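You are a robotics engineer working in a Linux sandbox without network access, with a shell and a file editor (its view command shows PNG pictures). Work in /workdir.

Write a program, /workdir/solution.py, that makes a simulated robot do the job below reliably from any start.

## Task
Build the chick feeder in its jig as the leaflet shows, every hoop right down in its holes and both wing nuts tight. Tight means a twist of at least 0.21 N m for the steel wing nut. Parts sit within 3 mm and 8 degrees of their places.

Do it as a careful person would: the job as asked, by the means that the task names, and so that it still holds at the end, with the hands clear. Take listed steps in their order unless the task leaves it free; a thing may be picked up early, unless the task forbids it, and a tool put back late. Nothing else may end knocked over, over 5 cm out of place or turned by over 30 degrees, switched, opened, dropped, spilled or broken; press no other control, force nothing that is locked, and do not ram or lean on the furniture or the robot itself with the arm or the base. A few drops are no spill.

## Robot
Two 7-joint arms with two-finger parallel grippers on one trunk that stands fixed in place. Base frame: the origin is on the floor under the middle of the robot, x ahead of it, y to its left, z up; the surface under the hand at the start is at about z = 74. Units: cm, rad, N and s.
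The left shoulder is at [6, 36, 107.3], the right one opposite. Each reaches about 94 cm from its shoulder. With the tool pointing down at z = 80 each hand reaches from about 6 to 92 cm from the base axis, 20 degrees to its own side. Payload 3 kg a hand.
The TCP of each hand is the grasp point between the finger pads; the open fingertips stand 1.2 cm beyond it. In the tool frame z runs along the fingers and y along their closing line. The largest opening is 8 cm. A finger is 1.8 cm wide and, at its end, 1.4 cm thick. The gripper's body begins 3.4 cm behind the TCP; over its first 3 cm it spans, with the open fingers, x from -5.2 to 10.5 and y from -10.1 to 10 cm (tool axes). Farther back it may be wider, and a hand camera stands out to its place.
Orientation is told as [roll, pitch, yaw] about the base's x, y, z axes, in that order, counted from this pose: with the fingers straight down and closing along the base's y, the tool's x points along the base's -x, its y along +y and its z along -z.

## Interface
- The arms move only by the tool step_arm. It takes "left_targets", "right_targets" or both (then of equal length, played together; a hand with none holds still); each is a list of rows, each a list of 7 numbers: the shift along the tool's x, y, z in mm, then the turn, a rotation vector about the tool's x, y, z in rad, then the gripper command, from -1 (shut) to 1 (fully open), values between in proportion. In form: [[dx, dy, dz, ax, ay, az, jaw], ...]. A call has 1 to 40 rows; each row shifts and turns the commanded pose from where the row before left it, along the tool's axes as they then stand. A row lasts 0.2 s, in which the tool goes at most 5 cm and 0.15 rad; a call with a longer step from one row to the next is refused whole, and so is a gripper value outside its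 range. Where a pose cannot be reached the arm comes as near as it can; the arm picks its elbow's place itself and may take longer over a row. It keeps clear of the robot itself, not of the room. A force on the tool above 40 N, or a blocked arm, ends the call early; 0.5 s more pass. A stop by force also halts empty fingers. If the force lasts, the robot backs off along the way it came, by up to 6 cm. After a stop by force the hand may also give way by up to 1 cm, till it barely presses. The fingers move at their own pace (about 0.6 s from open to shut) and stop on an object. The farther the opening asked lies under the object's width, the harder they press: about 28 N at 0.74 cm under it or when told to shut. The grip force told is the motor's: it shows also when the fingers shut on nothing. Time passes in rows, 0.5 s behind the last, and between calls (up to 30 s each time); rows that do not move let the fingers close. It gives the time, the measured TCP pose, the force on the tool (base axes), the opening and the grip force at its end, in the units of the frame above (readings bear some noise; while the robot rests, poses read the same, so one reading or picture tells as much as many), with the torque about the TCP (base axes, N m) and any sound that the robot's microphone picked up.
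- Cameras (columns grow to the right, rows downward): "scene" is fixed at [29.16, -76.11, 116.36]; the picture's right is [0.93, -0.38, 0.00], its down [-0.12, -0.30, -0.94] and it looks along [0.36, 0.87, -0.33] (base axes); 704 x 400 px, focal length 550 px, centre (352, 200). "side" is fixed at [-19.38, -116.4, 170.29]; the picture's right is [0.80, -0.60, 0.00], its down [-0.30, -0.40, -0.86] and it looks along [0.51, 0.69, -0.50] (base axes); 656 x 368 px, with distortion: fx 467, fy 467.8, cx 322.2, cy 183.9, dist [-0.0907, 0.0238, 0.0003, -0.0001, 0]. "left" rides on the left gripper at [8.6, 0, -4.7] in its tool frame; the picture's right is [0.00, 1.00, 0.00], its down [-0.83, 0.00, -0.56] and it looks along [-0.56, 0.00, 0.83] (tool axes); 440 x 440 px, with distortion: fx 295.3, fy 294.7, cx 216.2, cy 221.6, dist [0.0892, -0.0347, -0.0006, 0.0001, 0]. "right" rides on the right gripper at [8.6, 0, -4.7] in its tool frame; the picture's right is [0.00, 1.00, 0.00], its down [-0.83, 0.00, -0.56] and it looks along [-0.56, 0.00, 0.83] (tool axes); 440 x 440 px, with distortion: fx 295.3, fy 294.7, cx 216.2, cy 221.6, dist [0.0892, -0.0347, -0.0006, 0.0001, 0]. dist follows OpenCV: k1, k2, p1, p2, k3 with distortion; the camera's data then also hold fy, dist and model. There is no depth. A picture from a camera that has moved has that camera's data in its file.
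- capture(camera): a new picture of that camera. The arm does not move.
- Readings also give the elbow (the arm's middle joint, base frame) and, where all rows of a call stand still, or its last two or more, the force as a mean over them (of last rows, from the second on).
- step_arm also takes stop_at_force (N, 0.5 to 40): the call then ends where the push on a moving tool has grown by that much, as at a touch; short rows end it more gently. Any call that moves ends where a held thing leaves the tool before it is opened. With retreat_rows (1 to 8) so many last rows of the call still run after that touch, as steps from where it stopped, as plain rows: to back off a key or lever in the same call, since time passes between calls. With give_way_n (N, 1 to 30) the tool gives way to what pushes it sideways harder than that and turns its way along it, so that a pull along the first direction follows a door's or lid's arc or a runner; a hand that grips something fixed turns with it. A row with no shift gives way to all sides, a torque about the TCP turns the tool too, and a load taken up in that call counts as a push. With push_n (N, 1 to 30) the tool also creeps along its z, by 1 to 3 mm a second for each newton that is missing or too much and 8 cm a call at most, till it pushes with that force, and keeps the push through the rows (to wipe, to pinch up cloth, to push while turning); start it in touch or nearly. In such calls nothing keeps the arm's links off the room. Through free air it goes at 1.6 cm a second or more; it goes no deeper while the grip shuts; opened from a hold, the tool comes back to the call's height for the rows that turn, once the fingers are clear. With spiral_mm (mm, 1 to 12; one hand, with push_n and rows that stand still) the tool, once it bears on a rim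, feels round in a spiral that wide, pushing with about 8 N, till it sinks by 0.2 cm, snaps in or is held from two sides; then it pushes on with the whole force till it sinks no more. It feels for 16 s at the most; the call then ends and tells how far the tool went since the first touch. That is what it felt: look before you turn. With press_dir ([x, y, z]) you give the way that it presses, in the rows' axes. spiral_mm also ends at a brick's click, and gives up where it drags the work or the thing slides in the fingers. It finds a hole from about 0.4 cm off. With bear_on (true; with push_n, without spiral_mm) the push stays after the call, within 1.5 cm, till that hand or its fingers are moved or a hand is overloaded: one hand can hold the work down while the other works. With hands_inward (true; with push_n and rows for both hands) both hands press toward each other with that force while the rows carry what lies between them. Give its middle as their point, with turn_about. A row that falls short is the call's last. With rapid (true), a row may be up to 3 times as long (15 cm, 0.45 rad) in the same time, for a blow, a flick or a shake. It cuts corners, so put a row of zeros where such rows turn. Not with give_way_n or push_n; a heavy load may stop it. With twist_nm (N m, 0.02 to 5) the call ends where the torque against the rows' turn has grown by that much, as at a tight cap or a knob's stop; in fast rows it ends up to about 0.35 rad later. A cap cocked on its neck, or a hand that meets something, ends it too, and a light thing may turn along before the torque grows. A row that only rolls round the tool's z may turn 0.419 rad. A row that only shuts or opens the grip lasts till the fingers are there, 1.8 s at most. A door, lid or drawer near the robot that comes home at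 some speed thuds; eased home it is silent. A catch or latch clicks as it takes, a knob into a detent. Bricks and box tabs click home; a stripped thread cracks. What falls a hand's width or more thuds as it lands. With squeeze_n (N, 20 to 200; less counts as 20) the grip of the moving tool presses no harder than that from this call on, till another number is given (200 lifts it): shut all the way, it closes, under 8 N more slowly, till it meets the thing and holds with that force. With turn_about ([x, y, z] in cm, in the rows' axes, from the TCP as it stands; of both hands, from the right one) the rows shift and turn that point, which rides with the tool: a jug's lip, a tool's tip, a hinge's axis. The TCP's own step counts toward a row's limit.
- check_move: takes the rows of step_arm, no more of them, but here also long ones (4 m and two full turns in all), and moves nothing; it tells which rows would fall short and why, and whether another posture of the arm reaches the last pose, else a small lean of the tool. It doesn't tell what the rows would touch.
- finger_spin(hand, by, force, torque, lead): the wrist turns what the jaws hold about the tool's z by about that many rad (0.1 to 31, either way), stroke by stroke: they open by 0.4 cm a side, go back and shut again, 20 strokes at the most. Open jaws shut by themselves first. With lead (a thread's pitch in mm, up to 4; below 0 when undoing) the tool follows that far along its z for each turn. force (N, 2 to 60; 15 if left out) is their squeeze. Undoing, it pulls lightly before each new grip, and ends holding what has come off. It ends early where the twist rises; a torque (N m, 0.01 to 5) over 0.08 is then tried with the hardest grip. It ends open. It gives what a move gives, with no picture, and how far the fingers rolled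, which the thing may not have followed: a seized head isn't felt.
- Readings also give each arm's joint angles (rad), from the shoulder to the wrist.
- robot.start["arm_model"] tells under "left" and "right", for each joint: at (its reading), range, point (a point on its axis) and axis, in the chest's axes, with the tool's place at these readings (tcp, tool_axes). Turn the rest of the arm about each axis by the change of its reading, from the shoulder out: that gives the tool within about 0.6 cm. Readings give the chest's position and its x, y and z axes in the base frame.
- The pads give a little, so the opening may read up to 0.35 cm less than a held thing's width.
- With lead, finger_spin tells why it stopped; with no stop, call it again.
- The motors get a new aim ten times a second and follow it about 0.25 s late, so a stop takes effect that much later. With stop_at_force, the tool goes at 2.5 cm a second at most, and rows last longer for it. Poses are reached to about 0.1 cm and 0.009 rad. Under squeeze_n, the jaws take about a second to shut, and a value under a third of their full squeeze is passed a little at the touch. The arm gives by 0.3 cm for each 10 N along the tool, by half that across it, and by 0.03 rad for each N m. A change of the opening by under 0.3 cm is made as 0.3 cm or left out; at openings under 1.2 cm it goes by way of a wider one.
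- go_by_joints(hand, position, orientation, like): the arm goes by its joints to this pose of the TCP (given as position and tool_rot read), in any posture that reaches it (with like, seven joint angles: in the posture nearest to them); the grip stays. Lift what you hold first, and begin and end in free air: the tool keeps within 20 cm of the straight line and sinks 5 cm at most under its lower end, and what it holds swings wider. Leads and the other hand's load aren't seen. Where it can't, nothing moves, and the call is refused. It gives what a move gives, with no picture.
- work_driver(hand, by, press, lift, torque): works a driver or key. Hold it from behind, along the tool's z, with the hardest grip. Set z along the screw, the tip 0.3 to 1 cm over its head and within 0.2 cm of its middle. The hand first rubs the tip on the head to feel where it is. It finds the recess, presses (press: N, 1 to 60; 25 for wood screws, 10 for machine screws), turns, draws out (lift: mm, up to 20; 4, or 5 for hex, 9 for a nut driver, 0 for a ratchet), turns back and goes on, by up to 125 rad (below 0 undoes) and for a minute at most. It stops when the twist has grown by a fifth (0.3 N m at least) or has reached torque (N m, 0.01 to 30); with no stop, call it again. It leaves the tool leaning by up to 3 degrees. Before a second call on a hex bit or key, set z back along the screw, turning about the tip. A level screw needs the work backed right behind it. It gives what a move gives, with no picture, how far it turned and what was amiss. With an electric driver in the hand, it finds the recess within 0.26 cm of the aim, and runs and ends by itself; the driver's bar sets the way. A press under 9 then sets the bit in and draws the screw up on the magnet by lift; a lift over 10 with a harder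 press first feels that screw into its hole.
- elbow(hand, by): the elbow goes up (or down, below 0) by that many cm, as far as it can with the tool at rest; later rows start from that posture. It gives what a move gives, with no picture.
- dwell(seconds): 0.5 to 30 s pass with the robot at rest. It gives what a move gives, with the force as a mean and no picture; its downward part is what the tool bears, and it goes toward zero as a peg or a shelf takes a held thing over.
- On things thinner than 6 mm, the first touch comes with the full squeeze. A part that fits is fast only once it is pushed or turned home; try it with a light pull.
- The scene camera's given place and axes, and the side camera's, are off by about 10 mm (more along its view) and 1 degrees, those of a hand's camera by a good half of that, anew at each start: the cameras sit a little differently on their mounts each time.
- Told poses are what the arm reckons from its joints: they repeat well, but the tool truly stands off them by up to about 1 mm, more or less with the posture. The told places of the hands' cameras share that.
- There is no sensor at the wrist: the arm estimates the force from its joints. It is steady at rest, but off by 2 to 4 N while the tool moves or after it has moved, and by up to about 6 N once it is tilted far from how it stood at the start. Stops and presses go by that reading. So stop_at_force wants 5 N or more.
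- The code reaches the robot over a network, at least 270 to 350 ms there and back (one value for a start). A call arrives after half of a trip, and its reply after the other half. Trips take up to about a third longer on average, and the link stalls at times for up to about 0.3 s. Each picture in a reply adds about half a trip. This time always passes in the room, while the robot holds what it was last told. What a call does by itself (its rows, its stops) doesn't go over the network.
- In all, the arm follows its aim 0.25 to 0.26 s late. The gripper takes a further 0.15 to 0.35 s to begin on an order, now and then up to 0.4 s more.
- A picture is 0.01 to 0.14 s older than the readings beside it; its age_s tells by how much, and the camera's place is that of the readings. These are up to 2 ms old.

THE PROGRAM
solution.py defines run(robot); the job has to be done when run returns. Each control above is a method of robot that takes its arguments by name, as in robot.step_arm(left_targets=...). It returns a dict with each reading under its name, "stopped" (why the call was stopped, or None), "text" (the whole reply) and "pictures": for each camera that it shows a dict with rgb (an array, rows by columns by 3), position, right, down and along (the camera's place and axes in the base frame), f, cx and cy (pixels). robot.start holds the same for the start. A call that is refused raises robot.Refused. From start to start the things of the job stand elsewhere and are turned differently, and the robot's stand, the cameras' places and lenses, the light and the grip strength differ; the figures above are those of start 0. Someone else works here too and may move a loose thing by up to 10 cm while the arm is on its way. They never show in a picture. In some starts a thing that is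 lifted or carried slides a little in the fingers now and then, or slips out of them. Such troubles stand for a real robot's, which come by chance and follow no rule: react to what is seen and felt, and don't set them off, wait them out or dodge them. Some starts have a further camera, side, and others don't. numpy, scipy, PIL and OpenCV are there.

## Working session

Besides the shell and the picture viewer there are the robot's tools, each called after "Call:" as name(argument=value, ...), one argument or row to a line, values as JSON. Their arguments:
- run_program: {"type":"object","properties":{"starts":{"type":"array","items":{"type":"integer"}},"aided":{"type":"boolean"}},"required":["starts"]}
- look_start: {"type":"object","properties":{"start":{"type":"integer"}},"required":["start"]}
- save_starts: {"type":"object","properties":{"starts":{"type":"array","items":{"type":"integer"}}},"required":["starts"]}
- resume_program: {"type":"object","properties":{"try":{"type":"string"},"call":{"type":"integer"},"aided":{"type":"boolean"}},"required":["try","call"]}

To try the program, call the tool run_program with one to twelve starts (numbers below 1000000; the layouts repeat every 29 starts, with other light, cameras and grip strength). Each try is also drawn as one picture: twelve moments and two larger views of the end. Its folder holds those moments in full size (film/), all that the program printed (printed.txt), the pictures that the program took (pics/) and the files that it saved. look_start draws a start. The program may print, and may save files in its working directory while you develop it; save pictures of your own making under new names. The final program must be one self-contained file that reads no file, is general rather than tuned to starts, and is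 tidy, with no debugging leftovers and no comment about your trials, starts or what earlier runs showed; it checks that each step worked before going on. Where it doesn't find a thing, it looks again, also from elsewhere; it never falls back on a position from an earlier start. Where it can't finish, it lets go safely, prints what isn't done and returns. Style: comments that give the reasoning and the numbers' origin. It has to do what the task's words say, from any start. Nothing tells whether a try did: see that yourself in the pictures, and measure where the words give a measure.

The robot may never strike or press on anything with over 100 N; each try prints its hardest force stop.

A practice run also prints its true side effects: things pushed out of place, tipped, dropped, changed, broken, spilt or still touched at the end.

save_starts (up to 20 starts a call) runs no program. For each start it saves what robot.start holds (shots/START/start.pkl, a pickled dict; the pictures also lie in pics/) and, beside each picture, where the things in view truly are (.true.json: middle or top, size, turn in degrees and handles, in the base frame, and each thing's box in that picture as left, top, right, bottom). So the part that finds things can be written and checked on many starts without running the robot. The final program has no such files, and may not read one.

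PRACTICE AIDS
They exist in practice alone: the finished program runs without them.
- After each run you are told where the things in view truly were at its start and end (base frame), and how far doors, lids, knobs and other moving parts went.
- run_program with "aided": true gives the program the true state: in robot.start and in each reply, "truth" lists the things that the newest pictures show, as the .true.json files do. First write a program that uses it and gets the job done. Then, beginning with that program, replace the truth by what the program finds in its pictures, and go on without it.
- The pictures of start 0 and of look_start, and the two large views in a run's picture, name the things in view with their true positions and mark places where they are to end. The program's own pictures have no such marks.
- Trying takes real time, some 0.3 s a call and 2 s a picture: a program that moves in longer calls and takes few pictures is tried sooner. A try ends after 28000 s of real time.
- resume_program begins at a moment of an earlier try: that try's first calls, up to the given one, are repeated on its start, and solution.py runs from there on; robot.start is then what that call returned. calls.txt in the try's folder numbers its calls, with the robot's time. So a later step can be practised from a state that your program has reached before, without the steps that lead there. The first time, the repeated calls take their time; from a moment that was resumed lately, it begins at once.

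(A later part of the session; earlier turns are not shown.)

```bash
cd /workdir && cat src/70_nuts.py
```

```text
# ------------------------------------------------------------- the wing nuts

BETWEEN_TIPS = WING_LEVEL * Z


def resting(R):
    """A nut with some axes that rests on the level z = 0, with the middle of its wing tips over the origin."""
    points = (NUT.outline.points - BETWEEN_TIPS) @ R.T
    return Pose(-R @ BETWEEN_TIPS - points[:, 2].min() * Z, R)


# It stands, lies with its wings level, lies rolled onto either wing, or lies on both wings with its base up.
STANDING, LYING, *ASKEW = [resting(turn(X, tilt) @ turn(Z, spin)) for tilt, spin in ((0, 0), (90, 0), (90, 19), (90, -19), (117, 0))]
# To stand it up, a hand takes it by its wing tips and pitches over by more than 55 degrees; from within
# 36 degrees of upright it falls onto its base.  Pairs of pitches for taking and for letting go:
# A rolled nut has one tip on the bench, which only the whole lower edge of a pad catches.
TURN_UP = {"level": [(-8, 56), (0, 60), (6, 64)], "rolled": [(0, 58), (0, 62)], "base up": [(-25, 60)]}
# A nut may lie so near the jig that the fingers only fit if they take it with part of their width.
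ANY_WAY = list(itertools.product(range(0, 360, 15), (-24, -17, -9, 0, 8, 16, 26, 38), (0, -0.4, 0.4, -0.65, 0.65)))
LAST_WAYS = ANY_WAY + list(itertools.product(range(0, 360, 15), (-30, 48), (0, -0.4, 0.4)))


def off_the_bench(rest, ways, opening=4.2):
    """How to take a resting nut in some ways (yaw, pitch, aside): midway between the points that the pads will meet."""
    points, upright, found = rest(NUT.outline.points), rest.R[2, 2] > 0.7, []
    for yaw, pitch, aside in ways:
        along = points @ heading(yaw + 90)
        ends = [np.average(points, axis=0, weights=np.exp(k * along / 0.08)) for k in (-1, 1)]
        askew = abs((ends[1] - ends[0]) @ heading(yaw))
        middle = (ends[0] + ends[1]) / 2 + aside * heading(yaw)
        height = pad_height(pitch) + 0.3 * upright
        if np.ptp(along) < opening - 0.6:
            found.append(grip_at(at_height(middle, height), yaw, pitch, 2 * askew + 10 * aside ** 2, rest))
    return Handling(found, opening, (1.0 if len(ways) > 1 else 2.5, 3.3), grounded=not upright)


def fit_nut(bench, nut, views, level):
    """The best (merit, pose) for a nut that stands or lies on a level, near where it is thought to be."""
    others, blockers, fits = bench.standing([nut]), bench.blockers([nut]), []
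    # The sides of an upright nut mirror the wood; only what faces up looks like steel.
    tops = [piece[piece[:, 2] > low] for piece, low in zip(NUT_PIECES, (0.9, 1.6, 1.6))]
    for rest in [STANDING, LYING] + ASKEW:
        pieces, yaws = (tops, range(0, 180, 15)) if rest is STANDING else (NUT_PIECES, range(0, 360, 15))
        for share, guess in match_shape(views, pieces, "steel", [flat(level * Z, yaw) @ rest for yaw in yaws], nut.middle, 3.0, others)[:2]:
            place = lambda v: sliding(guess)(v).nudged([0, 0, 0, 0, 0, np.radians(v[3])]).shifted(v[4] * Z)
            spin = 6 if abs(rest.R[2, 2]) < 0.1 else 0.01
            pose, edges = fit_outline(views, NUT.outline, place, np.array([0.1, 0.1, 6, spin, 0.05]), (5, 3, 2, 1.5),
                                      lambda pose: NUT.solids(pose) + blockers)
            fits.append((edges + 0.2 * share, pose))
    note(f"study {[round(float(f[0]), 2) for f in fits]}")
    return max(fits, key=lambda fit: fit[0])


def study_nut(bench, nut):
    """Finds out from close by where a nut is.  Returns how it rests, or None if it is not there."""
    hand, middle = nearest_hand(bench, nut.middle), nut.middle
    level, merit = hand.trough.p[2] - RIM, 0
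    if not on_feeder(bench, middle):
        middle = at_height(middle, bench.height + 0.7)
        merit, pose = fit_nut(bench, nut, close_looks(bench, hand, nut, middle), level)
    if merit < 0.78:                     # nuts reach 0.9 and more, other things 0.7 at the most
        # It may have fallen onto the feeder, against something or onto its wing tips.
        nut.part = NUT
        merit, pose = comb(bench, nut, close_looks(bench, hand, nut, middle, 3), middle, (2.5, 2.5, 0.8))
        if merit < (0.6 if on_feeder(bench, pose.p) else 0.7):   # there its edges are fainter, and nothing mimics them beyond 0.52
            return None
        level = max(level, pose(NUT.outline.points)[:, 2].min())
    note(f"  {hand.side} {np.round(pose(Z), 1)} {np.round(pose.R[2], 2)} level {level - bench.height:.2f} {[(t['centre'], t['tilt']) for t in truths(hand, 'nut') if norm(t['centre'] - pose.p) < 3]}")
    rest = resting(turn(Z, -pose.yaw) @ pose.R)
    nut.part, nut.pose = NUT, flat(at_height(pose(BETWEEN_TIPS), level), pose.yaw) @ rest
    return rest


def raised(release, handling):
    """A pose for letting go over the level z = 0, raised as far as the hand needs to clear that."""
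    low, high, needed = hand_boxes(handling.opening)
    corners = (release @ handling.grips[0][1].inv())(box_corners(low, high))
    return release.shifted(max((needed - corners[..., 2].min(1)).max(), 0) * Z)


def on_stud(bench, nut, hand):
    """Whether a nut that has slipped has dropped right onto the stud on a hand's side, over its bracket."""
    stud = bench.trough.pose(SEATS["nut"][hand is bench.right][0].p)
    return (norm(nut.pose.p - stud) < 0.5 and nut.pose.R[2, 2] > 0.9
            and any(t.name == "bracket" and norm(t.pose.p - stud) < 1.5 for t in bench.things))


def stand_up(bench, nut, hand):
    """Moves and turns a nut until it stands upright where a hand can take it.  Returns False if it is hemmed in."""
    to_stud = STANDING, HANDLING["nut"], [hand]
    to_turn = LYING, off_the_bench(LYING, [(90, -25, 0)]), bench.hands
    for _ in range(8):
        rest, choices = study_nut(bench, nut), []
        if rest is None:
            raise Mishap(nut, "is not where it seemed to be")
        upright = rest.R[2, 2] > 0.7
        if on_stud(bench, nut, hand) or upright and ease(bench, nut.pose, HANDLING["nut"], [hand], beside_feeder(bench, nut)) < 2.5:
            return True
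        if not upright:
            spots = free_spots(bench, nut, *to_stud, otherwise=6)
            for take, leave in TURN_UP["base up" if rest.R[2, 2] < -0.2 else "rolled" if abs(rest.R[2, 0]) > 0.12 else "level"]:
                handling = off_the_bench(rest, [(90, take, 0)])
                release = raised(resting(turn(X, take - leave) @ rest.R), handling)
                targets = [(cost + (leave - 56) / 3, spot @ release) for cost, spot in spots]
                choices.append((plan(bench, [nut], handling, targets), handling))
        choices = [choice for choice in choices if choice[0] and choice[0][0] < 15]
        if not choices:
            # It is only moved for now, to where there is room for the next step.
            targets = [(cost, spot @ rest) for cost, spot in free_spots(bench, nut, *(to_stud if upright else to_turn))]
            for ways, opening in ((ANY_WAY, 4.2), (LAST_WAYS, 3.7), (LAST_WAYS, 2.8)):
                handling = off_the_bench(rest, ways, opening)
                choices = [(plan(bench, [nut], handling, targets), handling)]
                if choices[0][0]:
                    break
            else:
                if make_room(bench, nut):
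                    continue
                return False
        (_, mover, _, hold, target), handling = min(choices, key=lambda choice: choice[0][0])
        note(f"plan nut move {mover.side} {len(handling.grips)} to {np.round(target.p)} {target.yaw:.0f} pitch {angle_between((nut.pose @ hold.inv()).R, down(mover.split(nut.pose @ hold.inv())[0])):.0f} yaw {mover.split(nut.pose @ hold.inv())[0]:.0f} -> {mover.split(target @ hold.inv())[0]:.0f}")
        pick(bench, mover, nut, hold, handling)
        set_down(bench, mover, target, handling.opening)
    return False


def stand_nuts_up(bench):
    """Done before all else, as the hoops would bar the way to a nut that lies beside the jig."""
    done = []

    def stand_next_up(hand):
        nut = loose(bench, "nut", done)[0]
        stand_up(bench, nut, hand)
        done.append(nut)

    for hand in bench.hands:
        persist(bench, lambda: stand_next_up(hand))


class Spanner:
    """A hand at a stud.  It leans away from the bracket, which lets it swing 45 degrees to either side."""

    SWING, OPENING = 45, 3.9
    TIGHT = 0.21                         # N m, as asked
    TRAVEL, TURNS = 0.58, 6              # from the thread's start down to the bracket; M6 has a pitch of 1 mm

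    def __init__(self, bench, hand, nut):
        self.bench, self.hand, self.nut = bench, hand, nut
        self.start = nut.seat.p          # where the nut met the thread
        self.swing, self.turned, self.sunk = 0.0, 0.0, 0.0

    @property
    def yaw(self):
        return self.hand.trough.yaw + (180 if self.start[0] > 0 else 0)

    def tool(self, swing, rise=0.0):
        # The pads span the wing tips and the top of the body; 2.5 mm inward, their lowest corner clears the jig.
        R = down(self.yaw + swing, NUT_PITCH)
        pad = self.hand.trough(self.start) + (1.5 - 0.75 * self.sunk + rise) * Z + 0.25 * heading(self.yaw + swing)
        return Pose(pad - R @ PAD, R)

    def turn_to(self, swing, step=8.0, **options):
        swings = np.linspace(self.swing, swing, int(np.ceil(abs(swing - self.swing) / step)) + 1)[1:]
        stopped = self.hand.follow([self.tool(s) for s in swings], **options)
        self.swing = wrap(self.hand.split(self.hand.pose)[0] - self.yaw) if stopped else swing
        return stopped

    def look(self):
        """A picture from above the nut."""
        bench, hand, lifted = self.bench, self.hand, self.tool(self.swing, 2.5)
        hand.jaw = self.OPENING
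        if norm(hand.aim.p - lifted.p) < 3:
            hand.follow(hand.line(lifted, 1.0) + hand.swing(self.tool(0, 5), lifted))
        else:
            bench.travel(hand, self.tool(0, 5))
        self.swing = 0.0
        return look_at_work(bench, hand, None)[0]

    def wings(self):
        """The swing at which the pads are parallel to the nut's wings."""
        bench, hand, nut, view = self.bench, self.hand, self.nut, self.look()
        blockers = bench.blockers([nut])
        boxes, fits = (lambda pose: NUT.solids(pose) + blockers), []
        guesses = [hand.trough @ flat(self.start - self.sunk * Z, yaw) for yaw in range(0, 180, 10)]
        for guess in sorted(guesses, key=lambda pose: -support([view], NUT.outline.placed(pose), boxes(pose), 3)[0])[:4]:
            fits.append(fit_outline([view], NUT.outline, lambda v: sliding(guess)(v).shifted(v[3] * Z),
                                    np.array([0.08, 0.08, 5, 0.08]), (5, 3, 2, 1.5), boxes))
        pose, share = max(fits, key=lambda fit: fit[1])
        note(f"wings {[round(f[1], 2) for f in fits]} {np.round(hand.trough.inv()(pose.p) - self.start, 2)} {pose.yaw:.0f} {[(t['centre'], t['yaw'], t['tilt']) for t in truths(hand, 'nut') if norm(t['centre'] - nut.pose.p) < 3]}")
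        return wrap(pose.yaw - self.yaw - 40, 180) + 40

    def shut(self):
        """False if the jaws have missed the nut: its body is 1.4 cm across, the stud 0.6."""
        self.hand.grip(0)
        missed = self.hand.opening < 1.0
        if missed:
            note(f"missed {self.hand.opening}")
            self.hand.grip(self.OPENING)
        return not missed

    def come_down(self, swing):
        self.hand.follow(self.hand.swing(self.tool(swing, 2.5)))
        self.hand.settle(self.tool(swing))
        self.swing = swing

    def spin_down(self, turns):
        """Quarter turns, on the wing tips and on the body by turns, until the nut has made so many in all."""
        misses = 0
        for _ in range(4 * self.TURNS):
            # The nut runs a degree or two ahead in each stroke, and 15 degrees off its tips slip from the pads:
            # so the hand looks at it again after each turn.  It was put on with its wings at 90 degrees.
            wings = self.wings()
            self.turned += wrap(90 - self.turned - wings, 180)
            self.come_down(min(wrap(wings - 5, 90) + 5, self.SWING))
            for stroke in range(4):
                if stroke:
                    self.turn_to(self.SWING - 1)
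                start, left = self.swing, 360 * turns - self.turned
                misses = 0 if self.shut() else misses + 1
                if misses:
                    break
                self.sunk = self.TRAVEL * min((self.turned + 90) / (360 * self.TURNS), 1)
                stiff = left < 5 or self.turn_to(max(-self.SWING, start - left), twist_nm=0.45)
                note(f"stroke {self.turned:.0f} {start:.0f}->{self.swing:.0f} w {self.hand.opening} M {self.hand.moment[2]:.2f} F {self.hand.force}")
                self.hand.grip(self.OPENING)
                self.turned += start - self.swing
                if stiff or self.turned > 360 * turns - 5:
                    return
            if misses == 3:
                self.look()
                self.nut.seat = None
                raise Mishap(self.nut, "is not on its stud")

    def tighten(self):
        """Short strokes, in which the pads' edges drive the wings, until the nut has more than once withstood the twist asked."""
        hand, excess = self.hand, 0.0
        for _ in range(50):
            # The edges meet the wings 33 degrees past parallel; 15 degrees on, a fast nut has pried the jaws open.
            self.come_down(float(np.clip(self.wings() - 20, 28 - self.SWING, self.SWING)))
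            if not self.shut():
                continue
            note(f"tighten {self.swing:.0f} w {hand.opening}")
            self.turn_to(self.swing - 28, 3, twist_nm=0.9)
            loaded = hand.moment[2]
            note(f"    loaded {self.swing:.0f} w {hand.opening} F {hand.force}")
            hand.grip(self.OPENING)
            # The told moment is off by up to 0.2 N m after a move, but the same before and after letting go.
            # What noise is left, 0.1 N m, is outweighed by adding up how far the strokes went past the mark.
            excess += max(loaded - hand.moment[2] - self.TIGHT, 0)
            note(f"    twist {loaded - hand.moment[2]:.2f}")
            if excess > 0.8:
                self.sunk = self.TRAVEL
                self.nut.seat = flat(self.start - self.TRAVEL * Z, self.wings() + self.yaw - hand.trough.yaw)
                return
        raise Trouble("the nut does not get tight")


def screw_on(bench, hand, seats):
    """Puts a nut on the stud on a hand's side and tightens it."""
    handling = HANDLING["nut"]
    # One that has fallen near this stud comes first, as it may lie in the way there.
    nut = min(loose(bench, "nut"), key=lambda nut: (norm(nut.pose.p - hand.trough(seats[0].p)) > 7, nut.pose.R[2, 2] < 0.7,
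                                                    ease(bench, nut.pose, handling, [hand], bench.cloud())))
    upright = stand_up(bench, nut, hand)
    if on_stud(bench, nut, hand):
        nut.seat = seats[0]
    else:
        choice = upright and plan_seating(bench, [nut], seats, [hand])
        if not choice:
            raise Mishap(nut, "is out of the hand's reach")
        pick(bench, hand, nut, choice[2], handling)
        insert(bench, hand, choice[3], handling)
    mark(bench, "screw")
    spanner = Spanner(bench, hand, nut)
    spanner.spin_down(spanner.TURNS - 0.5)
    mark(bench, "tighten")
    # The strokes jog the trough, and the bracket creeps round its stud: it is set square while it still turns freely.
    bracket = min((t for t in bench.things if t.name == "bracket"), key=lambda t: norm(t.pose.p - nut.pose.p))
    make_sure(bench, hand, bracket, lambda: [spanner.look()])
    spanner.spin_down(spanner.TURNS)
    spanner.tighten()
    pose, _ = as_built(bench, hand, bracket, [spanner.look()])
    bracket.seat = flat(bracket.seat.p, pose.yaw - hand.trough.yaw)
```

```bash
cd /workdir && cat src/60_handle.py
```

```text
# ------------------------------------------------- picking up and putting in

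PAD = np.array([0, 0, 0.3])              # the middle of the pads, in the tool frame


def grip_at(point, yaw, pitch, cost=0.0, rest=Pose([0, 0, 0])):
    """A pair (cost, hold): a part's pose in the tool frame with the pads on one of its points.

    The point and the hand's angles are given in a level frame, in which the part has the pose `rest`.
    """
    R = down(yaw, pitch)
    return cost + abs(pitch) / 8, Pose(point - R @ PAD, R).inv() @ rest


def grips(points, yaws, pitches):
    return [grip_at(np.array(point), yaw, pitch) for point, yaw, pitch in itertools.product(points, yaws, pitches)]


def pad_height(pitch):
    """How low the pads' middle may go over a level: their corners, 0.9 cm out and on, keep 1.5 mm off it."""
    return 0.15 + 0.9 * (np.cos(np.radians(pitch)) + abs(np.sin(np.radians(pitch))))


# Where to feel for a seat, around the place that the pictures give, in steps of its play; x is toward the camera.
ALL_AROUND = (np.zeros(3),) * 2 + (*(0.09 * heading(60 * i) for i in range(6)), *(0.18 * heading(45 * i) for i in range(8)))


def in_line(*steps):
    return tuple(step * X + aside * Y for aside in (0, 0.08, -0.08) for step in steps)


@dataclass
class Handling:
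    grips: list
    opening: float                       # of the jaws as they come and go
    width: tuple                         # the least and most that the jaws read when shut on it
    entry: float = 0.0                   # height over its seat at which it first meets the trough
    watched: bool = False                # seen edge-on by its own hand, so the other one has to look too
    lead: tuple = (0, 0, 2.0)            # from where it comes to the entry, in its own axes
    grounded: bool = False               # so low that the fingertips have to touch the bench
    level_view: bool = False             # seen from the side alone while held, so only its height can be measured
    search: tuple = ALL_AROUND


NUT_PITCH = -25                          # at the studs: the box on the hand's back then clears the bracket
HANDLING = {
    "partition": Handling(grips([[0, 0, -2.0]], (0, 180), (0, 8, -8, 16, -16)), 1.8, (0.04, 0.4), -FLOOR, True),
    # A hoop is taken at a bend: on its straight top it would swing between the pads.
    "hoop": Handling(grips([[x, 0, -0.55] for x in (-1.4, 1.4)], (0, 180), (0, 8, -8, 16, -16, 24, -24)),
                     1.4, (0.04, 0.55), 1.38, True),
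    # The upright passes the trough's end wall by only 1 mm, so it comes down further out.
    "bracket": Handling(grips([[UPRIGHT, 0, SLOT_BOTTOM - 1.4]], (90, -90), [0])
                        + [grip_at(np.array([UPRIGHT, 0, SLOT_BOTTOM - 1]), yaw, pitch, 1.5) for yaw in (90, -90) for pitch in (10, -10, 20, -20)],
                        4.0, (0.04, 0.45), STUD_TOP - END_PLATE, lead=(0.6, 0, 3.0)),
    # By its wing tips, which leaves its whole face in the camera's view.
    "nut": Handling(grips([[0, 0, 1.55]], (90, -90), [NUT_PITCH]), 4.2, (2.6, 3.3), 0.95, level_view=True,
                    search=in_line(0, 0.11, -0.11, 0.22, -0.22, 0.33, -0.33)),
    # Off its middle, toward the camera's side, the bar's near end stays in the picture.  It has 2.5 mm of play
    # lengthwise; if it has to catch on a fork, then better at that end, where the hand feels it.
    "bar": Handling([grip_at(np.array([k * x, 0, pad_height(pitch) + 0.05 - BAR_HALF]), yaw, pitch, x / 3)
                     for yaw, k in ((0, -1), (180, 1)) for x in (4.5, 6, 7.5, 9) for pitch in (0, 8, -8)],
                    3.0, (1.3, 1.95), BRACKET_HEIGHT - SLOT_BOTTOM + 0.65, True, search=in_line(0.06, 0.22, -0.12, 0.38)),
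}


def either_way(pose):
    return [pose, pose.turned(Z, 180, pose.p)]


# For each place on the trough, from left to right, the poses in which a thing sits there equally well.
SEATS = {"partition": [either_way(flat([x, 0, FLOOR + PARTITION_HEIGHT], 90)) for x in (GUIDE, -GUIDE)],
         "hoop": [either_way(flat([x, 0, HOOP_DROP - HANDLING["hoop"].entry], 90)) for x in HOLES[::-2, 0]],
         "bracket": [[flat([STUD, 0, END_PLATE], 0)], [flat([-STUD, 0, END_PLATE], 180)]],
         "nut": [either_way(flat([x, 0, STUD_TOP - HANDLING["nut"].entry], 90)) for x in (STUD, -STUD)]}


def way_out(tool):
    """The steepest way between the open jaws, scaled to rise by 1 cm."""
    way = Z - tool.R[2, 1] * tool.R[:, 1]
    return way / way[2]


def effort(bench, hand, tool, opening, cloud):
    """How hard it is for a hand to come down to a pose; infinite if it cannot."""
    if tool.R[2, 2] > -0.42 or abs(tool.R[2, 1]) > 0.72:   # pitched by over 65 degrees, or rolled by over 46
        return np.inf
    slack = min(hand.slack(tool), hand.slack(tool.shifted(7 * Z)))
    if slack < 0.7:
        return np.inf
    room = bench.room(hand, [tool.shifted(rise * way_out(tool)) for rise in (0, 2, 5)], opening, cloud)
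    if room < -0.35:
        return np.inf
    # With its camera toward the robot a hand turns least; and its wrist should not lean out over other people's things.
    return (want(slack, 4, 0.5) + want(room, 1, 3) + abs(wrap(hand.split(tool)[0])) / 150
            + want(max(46, abs(tool.p[1])), abs(tool(-25 * Z)[1]), 0.1))


def ease(bench, pose, handling, hands, cloud):
    """The least effort with which one of some hands could take a thing at some pose."""
    return min((effort(bench, hand, pose @ hold.inv(), handling.opening, cloud) for hand in hands for _, hold in handling.grips),
               default=np.inf)


def plan(bench, things, handling, targets, hands=None, touching=False):
    """The easiest (cost, hand, thing, hold, target) that takes one of some things to one of some (cost, pose), or None."""
    cloud, starts, best = bench.cloud(things if touching else ()), [], None
    for hand, thing, (cost, hold) in itertools.product(hands or bench.hands, things, handling.grips):
        tool = thing.pose @ hold.inv()
        cost += effort(bench, hand, tool, handling.opening, cloud) + norm(tool.p - SHOULDER[hand.side]) / 100
        if cost < np.inf:
            starts.append((cost, hand, thing, hold))
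    for cost, hand, thing, hold in sorted(starts, key=lambda start: start[0]):
        cloud = bench.cloud([thing])
        for extra, target in targets:
            if best is None or cost + extra < best[0]:
                total = cost + extra + effort(bench, hand, target @ hold.inv(), handling.opening, cloud)
                if total < (best[0] if best else np.inf):
                    best = total, hand, thing, hold, target
    return best


def plan_seating(bench, things, seats, hands=None):
    """The easiest (hand, thing, hold, seat) that takes one of some things to one of some seats on the trough, or None."""
    choice = plan(bench, things, HANDLING[things[0].name], [(0, bench.trough.pose @ seat) for seat in seats], hands)
    note(f"plan {things[0].name} {choice and (choice[1].side, round(choice[0], 1), np.round(choice[2].pose.p, 1))}")
    return choice and (*choice[1:4], bench.trough.pose.inv() @ choice[4])


def on_feeder(bench, place):
    return (np.abs(bench.trough.pose.inv()(place)) < np.abs(TROUGH.cloud).max(0))[:2].all()


def refit(bench, thing, views):
    """A standing thing's pose in close pictures, near the one it is thought to have; or None."""
    blockers, guess = bench.blockers([thing]), thing.pose
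    boxes = lambda pose: thing.part.solids(pose) + blockers
    if thing.name == "hoop":
        guess = max((leaning(guess, lean) for lean in np.arange(-14, 15, 2)),
                    key=lambda pose: support(views, HOOP.outline.placed(pose), blockers, 3)[0])
    # Hoops and partitions lean in their slots; a nut turns about its axis even when it lies.
    lean, spin = {"hoop": (2, 0.01), "partition": (2, 0.01), "nut": (0.01, 6)}.get(thing.name, (0.01, 0.01))
    place = lambda v: sliding(guess)(v).nudged(np.radians([0, 0, 0, v[3], 0, v[4]])).shifted(v[5] * Z)
    pose, overall = fit_outline(views, thing.part.outline, place, np.array([0.3, 0.3, 2, lean, spin, 0.03]), (9, 5, 3, 2), boxes)
    if thing.part is BAR and overall < 0.85:
        return None                      # shifted lengthwise, it still bears out most of its outline
    # The newest picture that shows enough of it tells whether it is still there.
    seen = [support([view], thing.part.outline.placed(pose), boxes(pose)) for view in views[::-1]]
    share, count = next((found for found in seen if found[1] >= 15), seen[0])
    note(f"refit {thing.name} {share:.2f} {count} moved {np.round(pose.p - thing.pose.p, 2)} {angle_between(pose.R, thing.pose.R):.1f}")
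    if thing.name == "nut" and on_feeder(bench, pose.p) and (share < 0.65 or count < 15):
        return thing.pose                # steel on steel, or behind a wall; the jaws will tell
    return pose if share > 0.5 and count >= 8 else None


def resight(bench, thing, views):
    pose = refit(bench, thing, views)
    if pose is None:
        raise Mishap(thing, "is not where it was")
    thing.pose = pose


def level_with(pose, like):
    """A pose's place and heading, but tilted like another."""
    return Pose(pose.p, turn(Z, Rotation.from_matrix(pose.R @ like.R.T).as_rotvec(degrees=True)[2]) @ like.R)


def between_hoops(bench, hand, hoop, hold, views):
    """Where the jaws can come down around a hoop in the rack, in which it and its neighbour may lean by 13 degrees."""
    near = [refit(bench, t, views) or t.pose for t in bench.things
            if t.holder is hoop.holder and t is not hoop and norm(t.pose.p - hoop.pose.p) < 5]
    cloud = np.vstack([pose(HOOP.cloud) for pose in [hoop.pose] + near])
    upright = leaning(hoop.pose, 0)
    tool = upright @ hold.inv()
    off = lambda pose: norm(pose(hold.p) - hoop.pose.p)
    around = max((pose for pose in (tool.shifted(aside * tool.R[:, 1]) for aside in np.arange(-1.6, 1.65, 0.1)) if off(pose) < 0.6),
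                 key=lambda pose: min(bench.room(hand, [pose], hand.jaw, cloud), 1.2) - 0.5 * off(pose), default=tool)
    if near and bench.room(hand, [around], hand.jaw, cloud) < 0:
        # Two that lean together leave no gap for a finger, so the edge of a fingertip tips this one the other way.
        away = tool.R[:, 1] * np.sign((upright.p - leaning(near[0], 0).p) @ tool.R[:, 1])
        pads = hoop.pose.p + 0.9 * away + pad_height(np.degrees(np.arccos(-tool.R[2, 2]))) * Z
        hand.jaw = 0.0
        drag(bench, hand, Pose(pads - tool.R @ PAD, tool.R), away * (0.6 + (upright.p - hoop.pose.p) @ away), 0.2)
        raise Mishap(hoop, "leaned against its neighbour")
    return around


def take(bench, hand, thing, hold, handling):
    """Looks at a thing once more and shuts the jaws on it."""
    hand.jaw, views = handling.opening, []
    tool = thing.pose @ hold.inv()
    out, cloud = way_out(tool), bench.cloud()
    above = tool.shifted((thing.top + 3.5 - tool.p[2]) * out)
    # A picture from the side gives what one along the jaws' plane cannot.
    sides = [above.shifted(3 * Z + k * 6 * above.R[:, 1]) for k in (-1, 1)] + [above.shifted(5 * Z)]
    aside = max(sides, key=lambda pose: min(hand.slack(pose), bench.room(hand, [pose], hand.jaw, cloud), 1.5))
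    for pose in (aside, above):
        bench.travel(hand, pose)
        views.append(hand.look())
    resight(bench, thing, views)
    upright = leaning(thing.pose, 0) if thing.name == "hoop" else level_with(thing.pose, tool @ hold)
    tool = upright @ hold.inv()
    around = between_hoops(bench, hand, thing, hold, views) if thing.name == "hoop" and thing.holder else tool
    if (hand.move(around.shifted((above.p[2] - around.p[2]) * out)) or hand.move(around.shifted(0.7 * out), 0.5, stop_at_force=10)
            or hand.settle(tool.shifted(0.2 * handling.grounded * Z), out)):
        hand.move(above)
        raise Mishap(thing, "could not be reached without touching something")
    try:
        if norm(around.p - tool.p) < 0.4:
            resight(bench, thing, views + [hand.look()])
        else:
            thing.pose = upright
        if handling.grounded:
            hand.press(tool.shifted(-0.35 * Z), 5, 0.05)
            note(f"ground {hand.pose.p[2] - tool.p[2]:.2f} {hand.force}")
        hand.grip(0)
        note(f"grip {hand.opening}")
        if not handling.width[0] < hand.opening < handling.width[1]:
            raise Mishap(thing, "was not between the jaws")
    except Mishap:
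        hand.grip(handling.opening)
        hand.move(above)
        raise
    # The pads centre and square it; along them it stays where it stood.
    off = hand.pose.inv()(thing.pose(hold.inv()(PAD))) - PAD
    hand.held, hand.hold = thing, hold.shifted(off * [1, 0, 1])


def pick(bench, hand, thing, hold, handling):
    take(bench, hand, thing, hold, handling)
    hand.move(hand.aim.shifted(2 * Z), 0.4)
    thing.holder = None


def let_go(bench, hand, opening):
    """Opens the jaws, at first only a little so that they do not fling the thing over, and leaves upward."""
    thing, hand.held = hand.held, None
    thing.pose = hand.pose @ hand.hold
    hand.grip(hand.opening + 0.5)
    hand.grip(opening)
    hand.move(hand.aim.shifted((thing.top + 3 - hand.aim.p[2]) * way_out(hand.aim)), 0.6)


def set_down(bench, hand, target, opening):
    """Puts the held thing on the bench."""
    tool = target.shifted((hand.trough.p[2] - RIM - bench.height + 0.15) * Z) @ hand.hold.inv()
    bench.travel(hand, tool.shifted(2.5 * Z))
    hand.move(tool.shifted(1.0 * Z))
    hand.press(tool, 6)                  # it lands early if it has slid down between the pads
    let_go(bench, hand, opening)


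def drag(bench, hand, tool, way, step):
    """Lays the fingertips on something, at a tool pose, and draws it along a way.  Returns False if nothing was there."""
    bench.travel(hand, tool.shifted(1.5 * Z))
    hand.move(tool.shifted(0.3 * Z), 0.4)
    touched = hand.press(tool.shifted(-0.35 * Z), 5, 0.05)
    note(f"drag {hand.side} {np.round(tool.p, 1)} {np.round(way, 2)} touch {bool(touched)} {hand.pose.p - tool.p} {hand.force}")
    if touched:
        hand.follow([hand.aim] * 3 + hand.line(hand.aim.shifted(way), step), push_n=6)
    note(f"    drawn {hand.pose.p - tool.p} {hand.force}")
    hand.move(hand.aim.shifted(1.5 * Z), 0.3)
    return touched


def draw_out(bench, bar):
    """Slides a bar that lies too near the leaflet or the feeder for the hand's wide body to where it can be taken."""
    cloud, targets = bench.cloud([bar]), []
    low = cKDTree(cloud[cloud[:, 2] < bar.top + 1])
    for way in itertools.product((0, -5, 5, -10, 10), np.arange(-10, 10.5, 1)):
        way = bar.pose.R[:, :2] @ way
        gaps = [low.query(bar.pose(BAR.cloud) + share * way)[0].min() for share in np.linspace(0, 1, 8)]
        if min(gaps) >= min(gaps[0], 1.0):
            targets.append((ease(bench, bar.pose.shifted(way), HANDLING["bar"], bench.hands, cloud) + norm(way) / 4, bar.pose.shifted(way)))
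    # Open jaws in line with it, a fingertip on either side of its middle, keep it from turning.
    handling = Handling([grip_at(np.array([x, 0, BAR_HALF + pad_height(pitch) - 0.15]), yaw, pitch, abs(x) / 2)
                         for x in (0, -3, 3) for yaw in (90, -90) for pitch in (0, 10, -10)], 8.0, ())
    choice = plan(bench, [bar], handling, [target for target in targets if target[0] < np.inf], touching=True)
    if choice is None:
        raise Trouble("no hand can get at the bar")
    _, hand, _, hold, target = choice
    hand.jaw = handling.opening
    resight(bench, bar, close_looks(bench, hand, bar, bar.pose.p, 1, 19))
    if not drag(bench, hand, bar.pose @ hold.inv(), target.p - bar.pose.p, 0.5):
        raise Mishap(bar, "was not under the fingers")
    bar.pose = target
    return True


def beside_feeder(bench, thing):
    return np.vstack([bench.cloud([thing]), bench.trough.pose(FEEDER.cloud)])


def free_spots(bench, thing, rest, handling, hands, otherwise=np.inf):
    """Pairs (cost, flat pose) on the near half of the bench where one of some hands could take a resting thing.

    otherwise: the cost of a spot where they could not.
    """
    cloud, spots = beside_feeder(bench, thing), []
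    size = norm(rest(thing.part.cloud)[:, :2]).max()
    for x, y in itertools.product((40, 45, 50, 58), range(-42, 43, 7)):
        space = norm(cloud[:, :2] - [x, y]).min() - size
        for yaw in range(0, 360, 45) if space > 3.3 else ():
            spot = flat([x, y, bench.height], yaw)
            cost = min(ease(bench, spot @ rest, handling, hands, cloud), otherwise)
            spots.append((cost + want(space, 11.3, 0.03) + norm(spot.p - thing.pose.p) / 15, spot))
    return sorted((spot for spot in spots if spot[0] < np.inf), key=lambda spot: spot[0])


def make_room(bench, thing):
    """Moves the nearest loose bracket away from a thing: so tall, it bars the hand's wide body.  False if there is none."""
    gap = lambda pose: norm((pose(UPRIGHT * X) - thing.middle)[:2])
    handling, rest = HANDLING["bracket"], Pose(1.22 * X)
    for bracket in sorted((t for t in bench.things if t.name == "bracket" and t.seat is None and t is not thing), key=lambda t: gap(t.pose)):
        if gap(bracket.pose) < 17:
            targets = [(cost, spot @ rest) for cost, spot in free_spots(bench, bracket, rest, handling, bench.hands) if gap(spot @ rest) > 20]
            choice = plan(bench, [bracket], handling, targets)
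            if choice:
                note(f"make room {bracket.pose.p} -> {choice[4].p}")
                pick(bench, choice[1], bracket, choice[3], handling)
                set_down(bench, choice[1], choice[4], handling.opening)
                return True
    return False


def put_aside(bench, hand):
    """Lays the held thing on a free spot of the bench, as it hangs in the jaws."""
    thing, cloud = hand.held, bench.cloud()
    now = hand.pose @ hand.hold
    rest = Pose(-at_height(now(thing.part.cloud).mean(0) - now.p, (now(thing.part.cloud) - now.p)[:, 2].min()), now.R)
    spots = [flat([x, y, bench.height], yaw) @ rest for x in (40, 46, 52) for y in range(-42, 43, 7) for yaw in range(0, 360, 45)]
    target = min(spots, key=lambda spot: effort(bench, hand, spot @ hand.hold.inv(), hand.opening + 2, cloud)
                 + want(cKDTree(cloud).query(spot(thing.part.cloud))[0].min(), 8) + norm(spot.p - now.p) / 15)
    set_down(bench, hand, target, hand.opening + 2)


def watch_from(bench, hand, thing, seat):
    """Brings the other hand to where it sees a thing in its seat from the side; of a long thing, the near end."""
    other = bench.other(hand)
    target = hand.trough(seat.p - [9 * hand.sign * (thing.name == "bar"), 0, 1.5])
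    cloud = np.vstack([bench.cloud(), hand.pose(HAND_CLOUD), hand.pose(HAND_CLOUD) - 4 * Z])
    poses = [viewpoint(target, distance, -other.sign * yaw, pitch) for distance in (28, 30, 33)
             for yaw, pitch in ((52, -26), (40, -24), (62, -20))]
    blockers = bench.blockers([bench.trough, thing])
    usable = [pose for pose in poses if other.slack(pose) > 2 and bench.room(other, [pose], 8, cloud) > 0.2]
    if not usable:
        return None
    pose = min(usable, key=lambda pose: hidden(target + sheet(3, 2, 3), pose(CAMERA_AT), blockers).mean().round(1))
    if norm(pose.p - other.aim.p) > 4 or bench.room(other, [other.aim], 8, cloud) < -0.5:
        other.jaw = 8.0
        bench.travel(other, pose, polite=False, within=8)   # the robot may keep it farther from the working arm
    return other


def follow_trough(bench, hand, view, blockers):
    """Corrects this arm's idea of the trough, and of all that is built into it."""
    trough = locate_trough(view, hand.trough, blockers)
    if trough is not None:
        note(f"trough {hand.side} {np.round(trough.p - hand.trough.p, 2)} {trough.yaw - hand.trough.yaw:.2f}")
        hand.trough = trough
    for thing in bench.things:
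        if thing.seat is not None:
            thing.pose = hand.trough @ thing.seat


def look_at_work(bench, hand, watcher):
    """Pictures from a hand over the trough and from the one that watches it, if any, in the first one's reckoning."""
    views = [hand.look()]
    around = bench.blockers([bench.trough])
    if hand.held:
        around += hand.held.part.solids(hand.pose @ hand.hold)
    if watcher:
        views.append(watcher.look(hand))
        follow_trough(bench, watcher, views[1], around)
    follow_trough(bench, hand, views[0], around)
    if watcher:
        # Both see the same trough, which takes out the difference between the two arms' reckoning.
        views[1].cam = hand.trough @ watcher.trough.inv() @ views[1].cam
    return views


def measure_hold(bench, hand, views, level_view):
    """Finds from pictures how the held thing now sits in the jaws: it may have slid down, or swung about the pads."""
    part, blockers = hand.held.part, bench.blockers()
    boxes = lambda pose: part.solids(pose) + blockers
    before = hand.pose @ hand.hold
    usual = np.array([support([view], part.outline.placed(before), boxes(before))[1] for view in views])
    spread = np.array([1e-3, 0.02, 0.2, 0.5, 1e-2, 1e-2] if level_view else [0.2, 0.02, 0.2, 0.5, 3, 0.3])

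    def slid(hold, x, y, drop, roll, pitch, yaw):
        R = Rotation.from_rotvec([roll, pitch, yaw], degrees=True).as_matrix()
        return hand.pose @ Pose(PAD + [x, y, 0] - R @ PAD, R) @ hold.shifted(-drop * hand.pose.R[2])

    def shown(pose, reach=1):
        # A pose gains nothing by hiding most of the thing from view.
        seen = np.array([support([view], part.outline.placed(pose), boxes(pose), reach) for view in views])
        return np.mean(seen[:, 0] * np.minimum(seen[:, 1] / (0.85 * usual + 1), 1))

    def fit(guess, reaches):
        hold = hand.pose.inv() @ guess
        pose, _ = fit_outline(views, part.outline, lambda v: slid(hold, *v), spread, reaches, boxes)
        # Of two that fit alike, the one that has moved less is the likelier.
        return shown(pose) - 0.05 * np.tanh(norm(pose(part.cloud) - before(part.cloud)).mean()), pose

    fits = [fit(before, (6, 4, 2, 1.5))]
    for widest in [0] if level_view else (9, 36):
        guesses = [slid(hand.hold, 0, 0, drop, 0, swing, 0)
                   for drop in np.arange(-0.6, 2.5, 0.3) for swing in range(-widest, widest + 1, 3)]
        fits += [fit(guess, (4, 3, 2, 1.5)) for guess in sorted(guesses, key=lambda pose: -shown(pose, 3))[:3 + widest // 15]]
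        share, pose = max(fits, key=lambda found: found[0])
        if share > 0.8:
            break
    change = before.inv() @ pose
    note(f"hold {hand.held.name} {share:.2f} {np.round(change.p, 2)} {np.round(Rotation.from_matrix(change.R).as_rotvec(degrees=True), 1)}")
    if share > 0.4:
        hand.hold = hand.pose.inv() @ pose


def feel_in(bench, hand, seat, handling, watcher):
    """Brings the held thing over its seat and lowers it; where it meets the rim, it tries again a little aside."""
    tool = lambda rise, aside=0: hand.trough @ seat.shifted(rise * Z + aside) @ hand.hold.inv()
    measure = lambda: measure_hold(bench, hand, look_at_work(bench, hand, watcher), handling.level_view)
    hover, lead = handling.entry + 0.4, seat.R @ handling.lead
    measure()
    # If it has shifted in the jaws, the hand makes up for that while it is still high.
    if bench.room(hand, [tool(0), tool(hover)], hand.opening + 0.5, bench.cloud()) < -0.6 or hand.slack(tool(0)) < 0:
        return False
    hand.follow(hand.line(tool(hover, lead), 1.0) + hand.line(tool(hover + 0.5, lead * [1, 1, 0]), 1.0, tool(hover, lead)))
    for aside in handling.search @ turn(Z, tool(0).yaw - hand.trough.yaw).T:
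        if hand.wound_up:
            break
        for _ in range(3):
            before = tool(hover)
            measure()
            hand.settle(tool(hover, aside))
            if norm(tool(hover).p - before.p) < 0.4:
                break
        stopped = hand.press(tool(handling.entry - 0.45, aside), 6)
        left = hand.pose.p[2] - tool(0).p[2]
        note(f"probe {aside} {bool(stopped)} {handling.entry - left:.2f} F {hand.force}")
        if left < handling.entry - 0.2:
            stopped = hand.press(tool(-0.25), 8, 0.15)
            left = hand.pose.p[2] - tool(0).p[2]
            note(f"home {bool(stopped)} {left:.2f} F {hand.force}")
            if left < 0.4 and hand.held.part is BAR:
                measure()                # caught at its far end, it swings about the pads with hardly any force
                left = max((hand.pose @ hand.hold)(12 * k * X)[2] for k in (-1, 1)) - hand.trough(seat.p)[2]
                note(f"    ends {left:.2f}")
            if left < 0.4:
                return True
        hand.move(hand.aim.shifted((tool(hover + 0.3).p[2] - hand.aim.p[2]) * Z), 0.4)
    return False


def leave_in(bench, hand, seat, handling):
    """Lets go of the held thing in its seat."""
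    thing = hand.held
    if thing.name == "hoop":
        # In the middle of its holes a hoop falls over by 7.5 degrees; tipped against their wall, 1 mm off, it stands.
        hand.move(hand.aim.shifted(0.4 * Z), 0.3)
        hand.move(hand.trough @ seat.turned(Y, 1.5, seat(-HOOP_DROP * Z)).shifted(0.08 * X) @ hand.hold.inv(), 0.25)
    let_go(bench, hand, min(handling.opening, 1.1) if thing.name == "hoop" else handling.opening)
    thing.holder, thing.seat, thing.pose = None, seat, hand.trough @ seat


def insert(bench, hand, seat, handling):
    """Puts the held thing into its seat on the trough, lets go and leaves upward."""
    thing = hand.held
    for _ in range(3):
        bench.travel(hand, hand.trough @ seat.shifted((handling.entry + 0.4) * Z + seat.R @ handling.lead) @ hand.hold.inv())
        watcher = watch_from(bench, hand, thing, seat) if handling.watched else None
        if feel_in(bench, hand, seat, handling, watcher):
            return leave_in(bench, hand, seat, handling)
        if hand.twisted:
            bench.park(hand)
    put_aside(bench, hand)
    raise Mishap(thing, "would not go into its place")


def as_built(bench, hand, thing, views):
    """How a built-in thing sits, and the share of its outline that the pictures bear out."""
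    seat, part, blockers = hand.trough @ thing.seat, thing.part, bench.blockers([thing])
    boxes = lambda pose: part.solids(pose) + blockers
    # A hoop may lean in its holes, a bracket turn about its stud, and the bar spin as it likes.
    guesses = {"hoop": [leaning(seat.shifted(0.7 * Z), angle).shifted(-0.7 * Z) for angle in range(-8, 9, 2)],
               "bracket": [seat @ flat([0, 0, 0], angle) for angle in range(-8, 9, 2)],
               "bar": [seat @ Pose([0, 0, 0], turn(X, angle)) for angle in range(-45, 45, 5)]}.get(thing.name, [seat])
    guess = max(guesses, key=lambda pose: support(views, part.outline.placed(pose), boxes(pose), 2)[0])
    pose, share = fit_outline(views, part.outline, lambda v: guess.nudged(np.r_[v[:3], np.radians(v[3:])]),
                              np.array([0.1, 0.1, 0.15, 1.5, 1.5, 1.5]), (6, 4, 2, 1.5), boxes)
    note(f"inspect {thing.name} {share:.2f} {np.round(seat.inv()(pose.p), 2)} {np.round(Rotation.from_matrix(seat.R.T @ pose.R).as_rotvec(degrees=True), 1)} {[(t['centre'], t['yaw'], t['tilt']) for t in truths(hand, thing.name) if norm(t['centre'] - pose(part.cloud.min(0) / 2 + part.cloud.max(0) / 2)) < 1.4]}")
    return pose, share


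def straighten(bench, thing, pose):
    """Takes hold of a built-in thing as it stands and sets it square in its seat."""
    handling, seat = HANDLING[thing.name], thing.seat
    thing.pose, thing.seat = pose, None
    note(f"straighten {thing.name}")
    choice = plan_seating(bench, [thing], [seat])
    try:
        if choice:
            hand, _, hold, _ = choice
            take(bench, hand, thing, hold, handling)
            look_at_work(bench, hand, None)
            hand.follow(hand.line(hand.trough @ seat.shifted(0.03 * Z) @ hand.hold.inv(), 0.15, twist=2.0), stop_at_force=15)
            leave_in(bench, hand, seat, handling)
    except Mishap as mishap:
        print(mishap)                    # the next look tells what has become of it
    thing.pose, thing.seat = bench.trough.pose @ seat, seat


def make_sure(bench, hand, thing, look):
    """Checks a built-in thing in the pictures that look() takes, and sets it right if need be.  False if it is not there."""
    # A hoop's lean is seen to at the end, so it is judged at its tips.
    # Bare steel shows 0.65 of its outline and more, the red bar 0.94.
    point, shift, angle, enough = {"hoop": (-HOOP_DROP * Z, 0.3, 10, 0.55), "bracket": (0 * Z, 0.3, 2.5, 0.55),
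                                   "partition": (-2.4 * Z, 0.3, 6, 0.55), "bar": (0 * Z, 0.4, 180, 0.8)}[thing.name]
    for _ in range(3):
        pose, share = as_built(bench, hand, thing, look())
        if share < enough + 0.1:         # perhaps only a poor point of view
            pose, share = as_built(bench, hand, thing, close_looks(bench, hand, thing, thing.middle, 3, 19))
        seat = hand.trough @ thing.seat
        if share < enough:
            return False
        if norm(pose(point) - seat(point)) < shift and angle_between(pose.R, seat.R) < angle:
            break
        straighten(bench, thing, pose)
    return True
```

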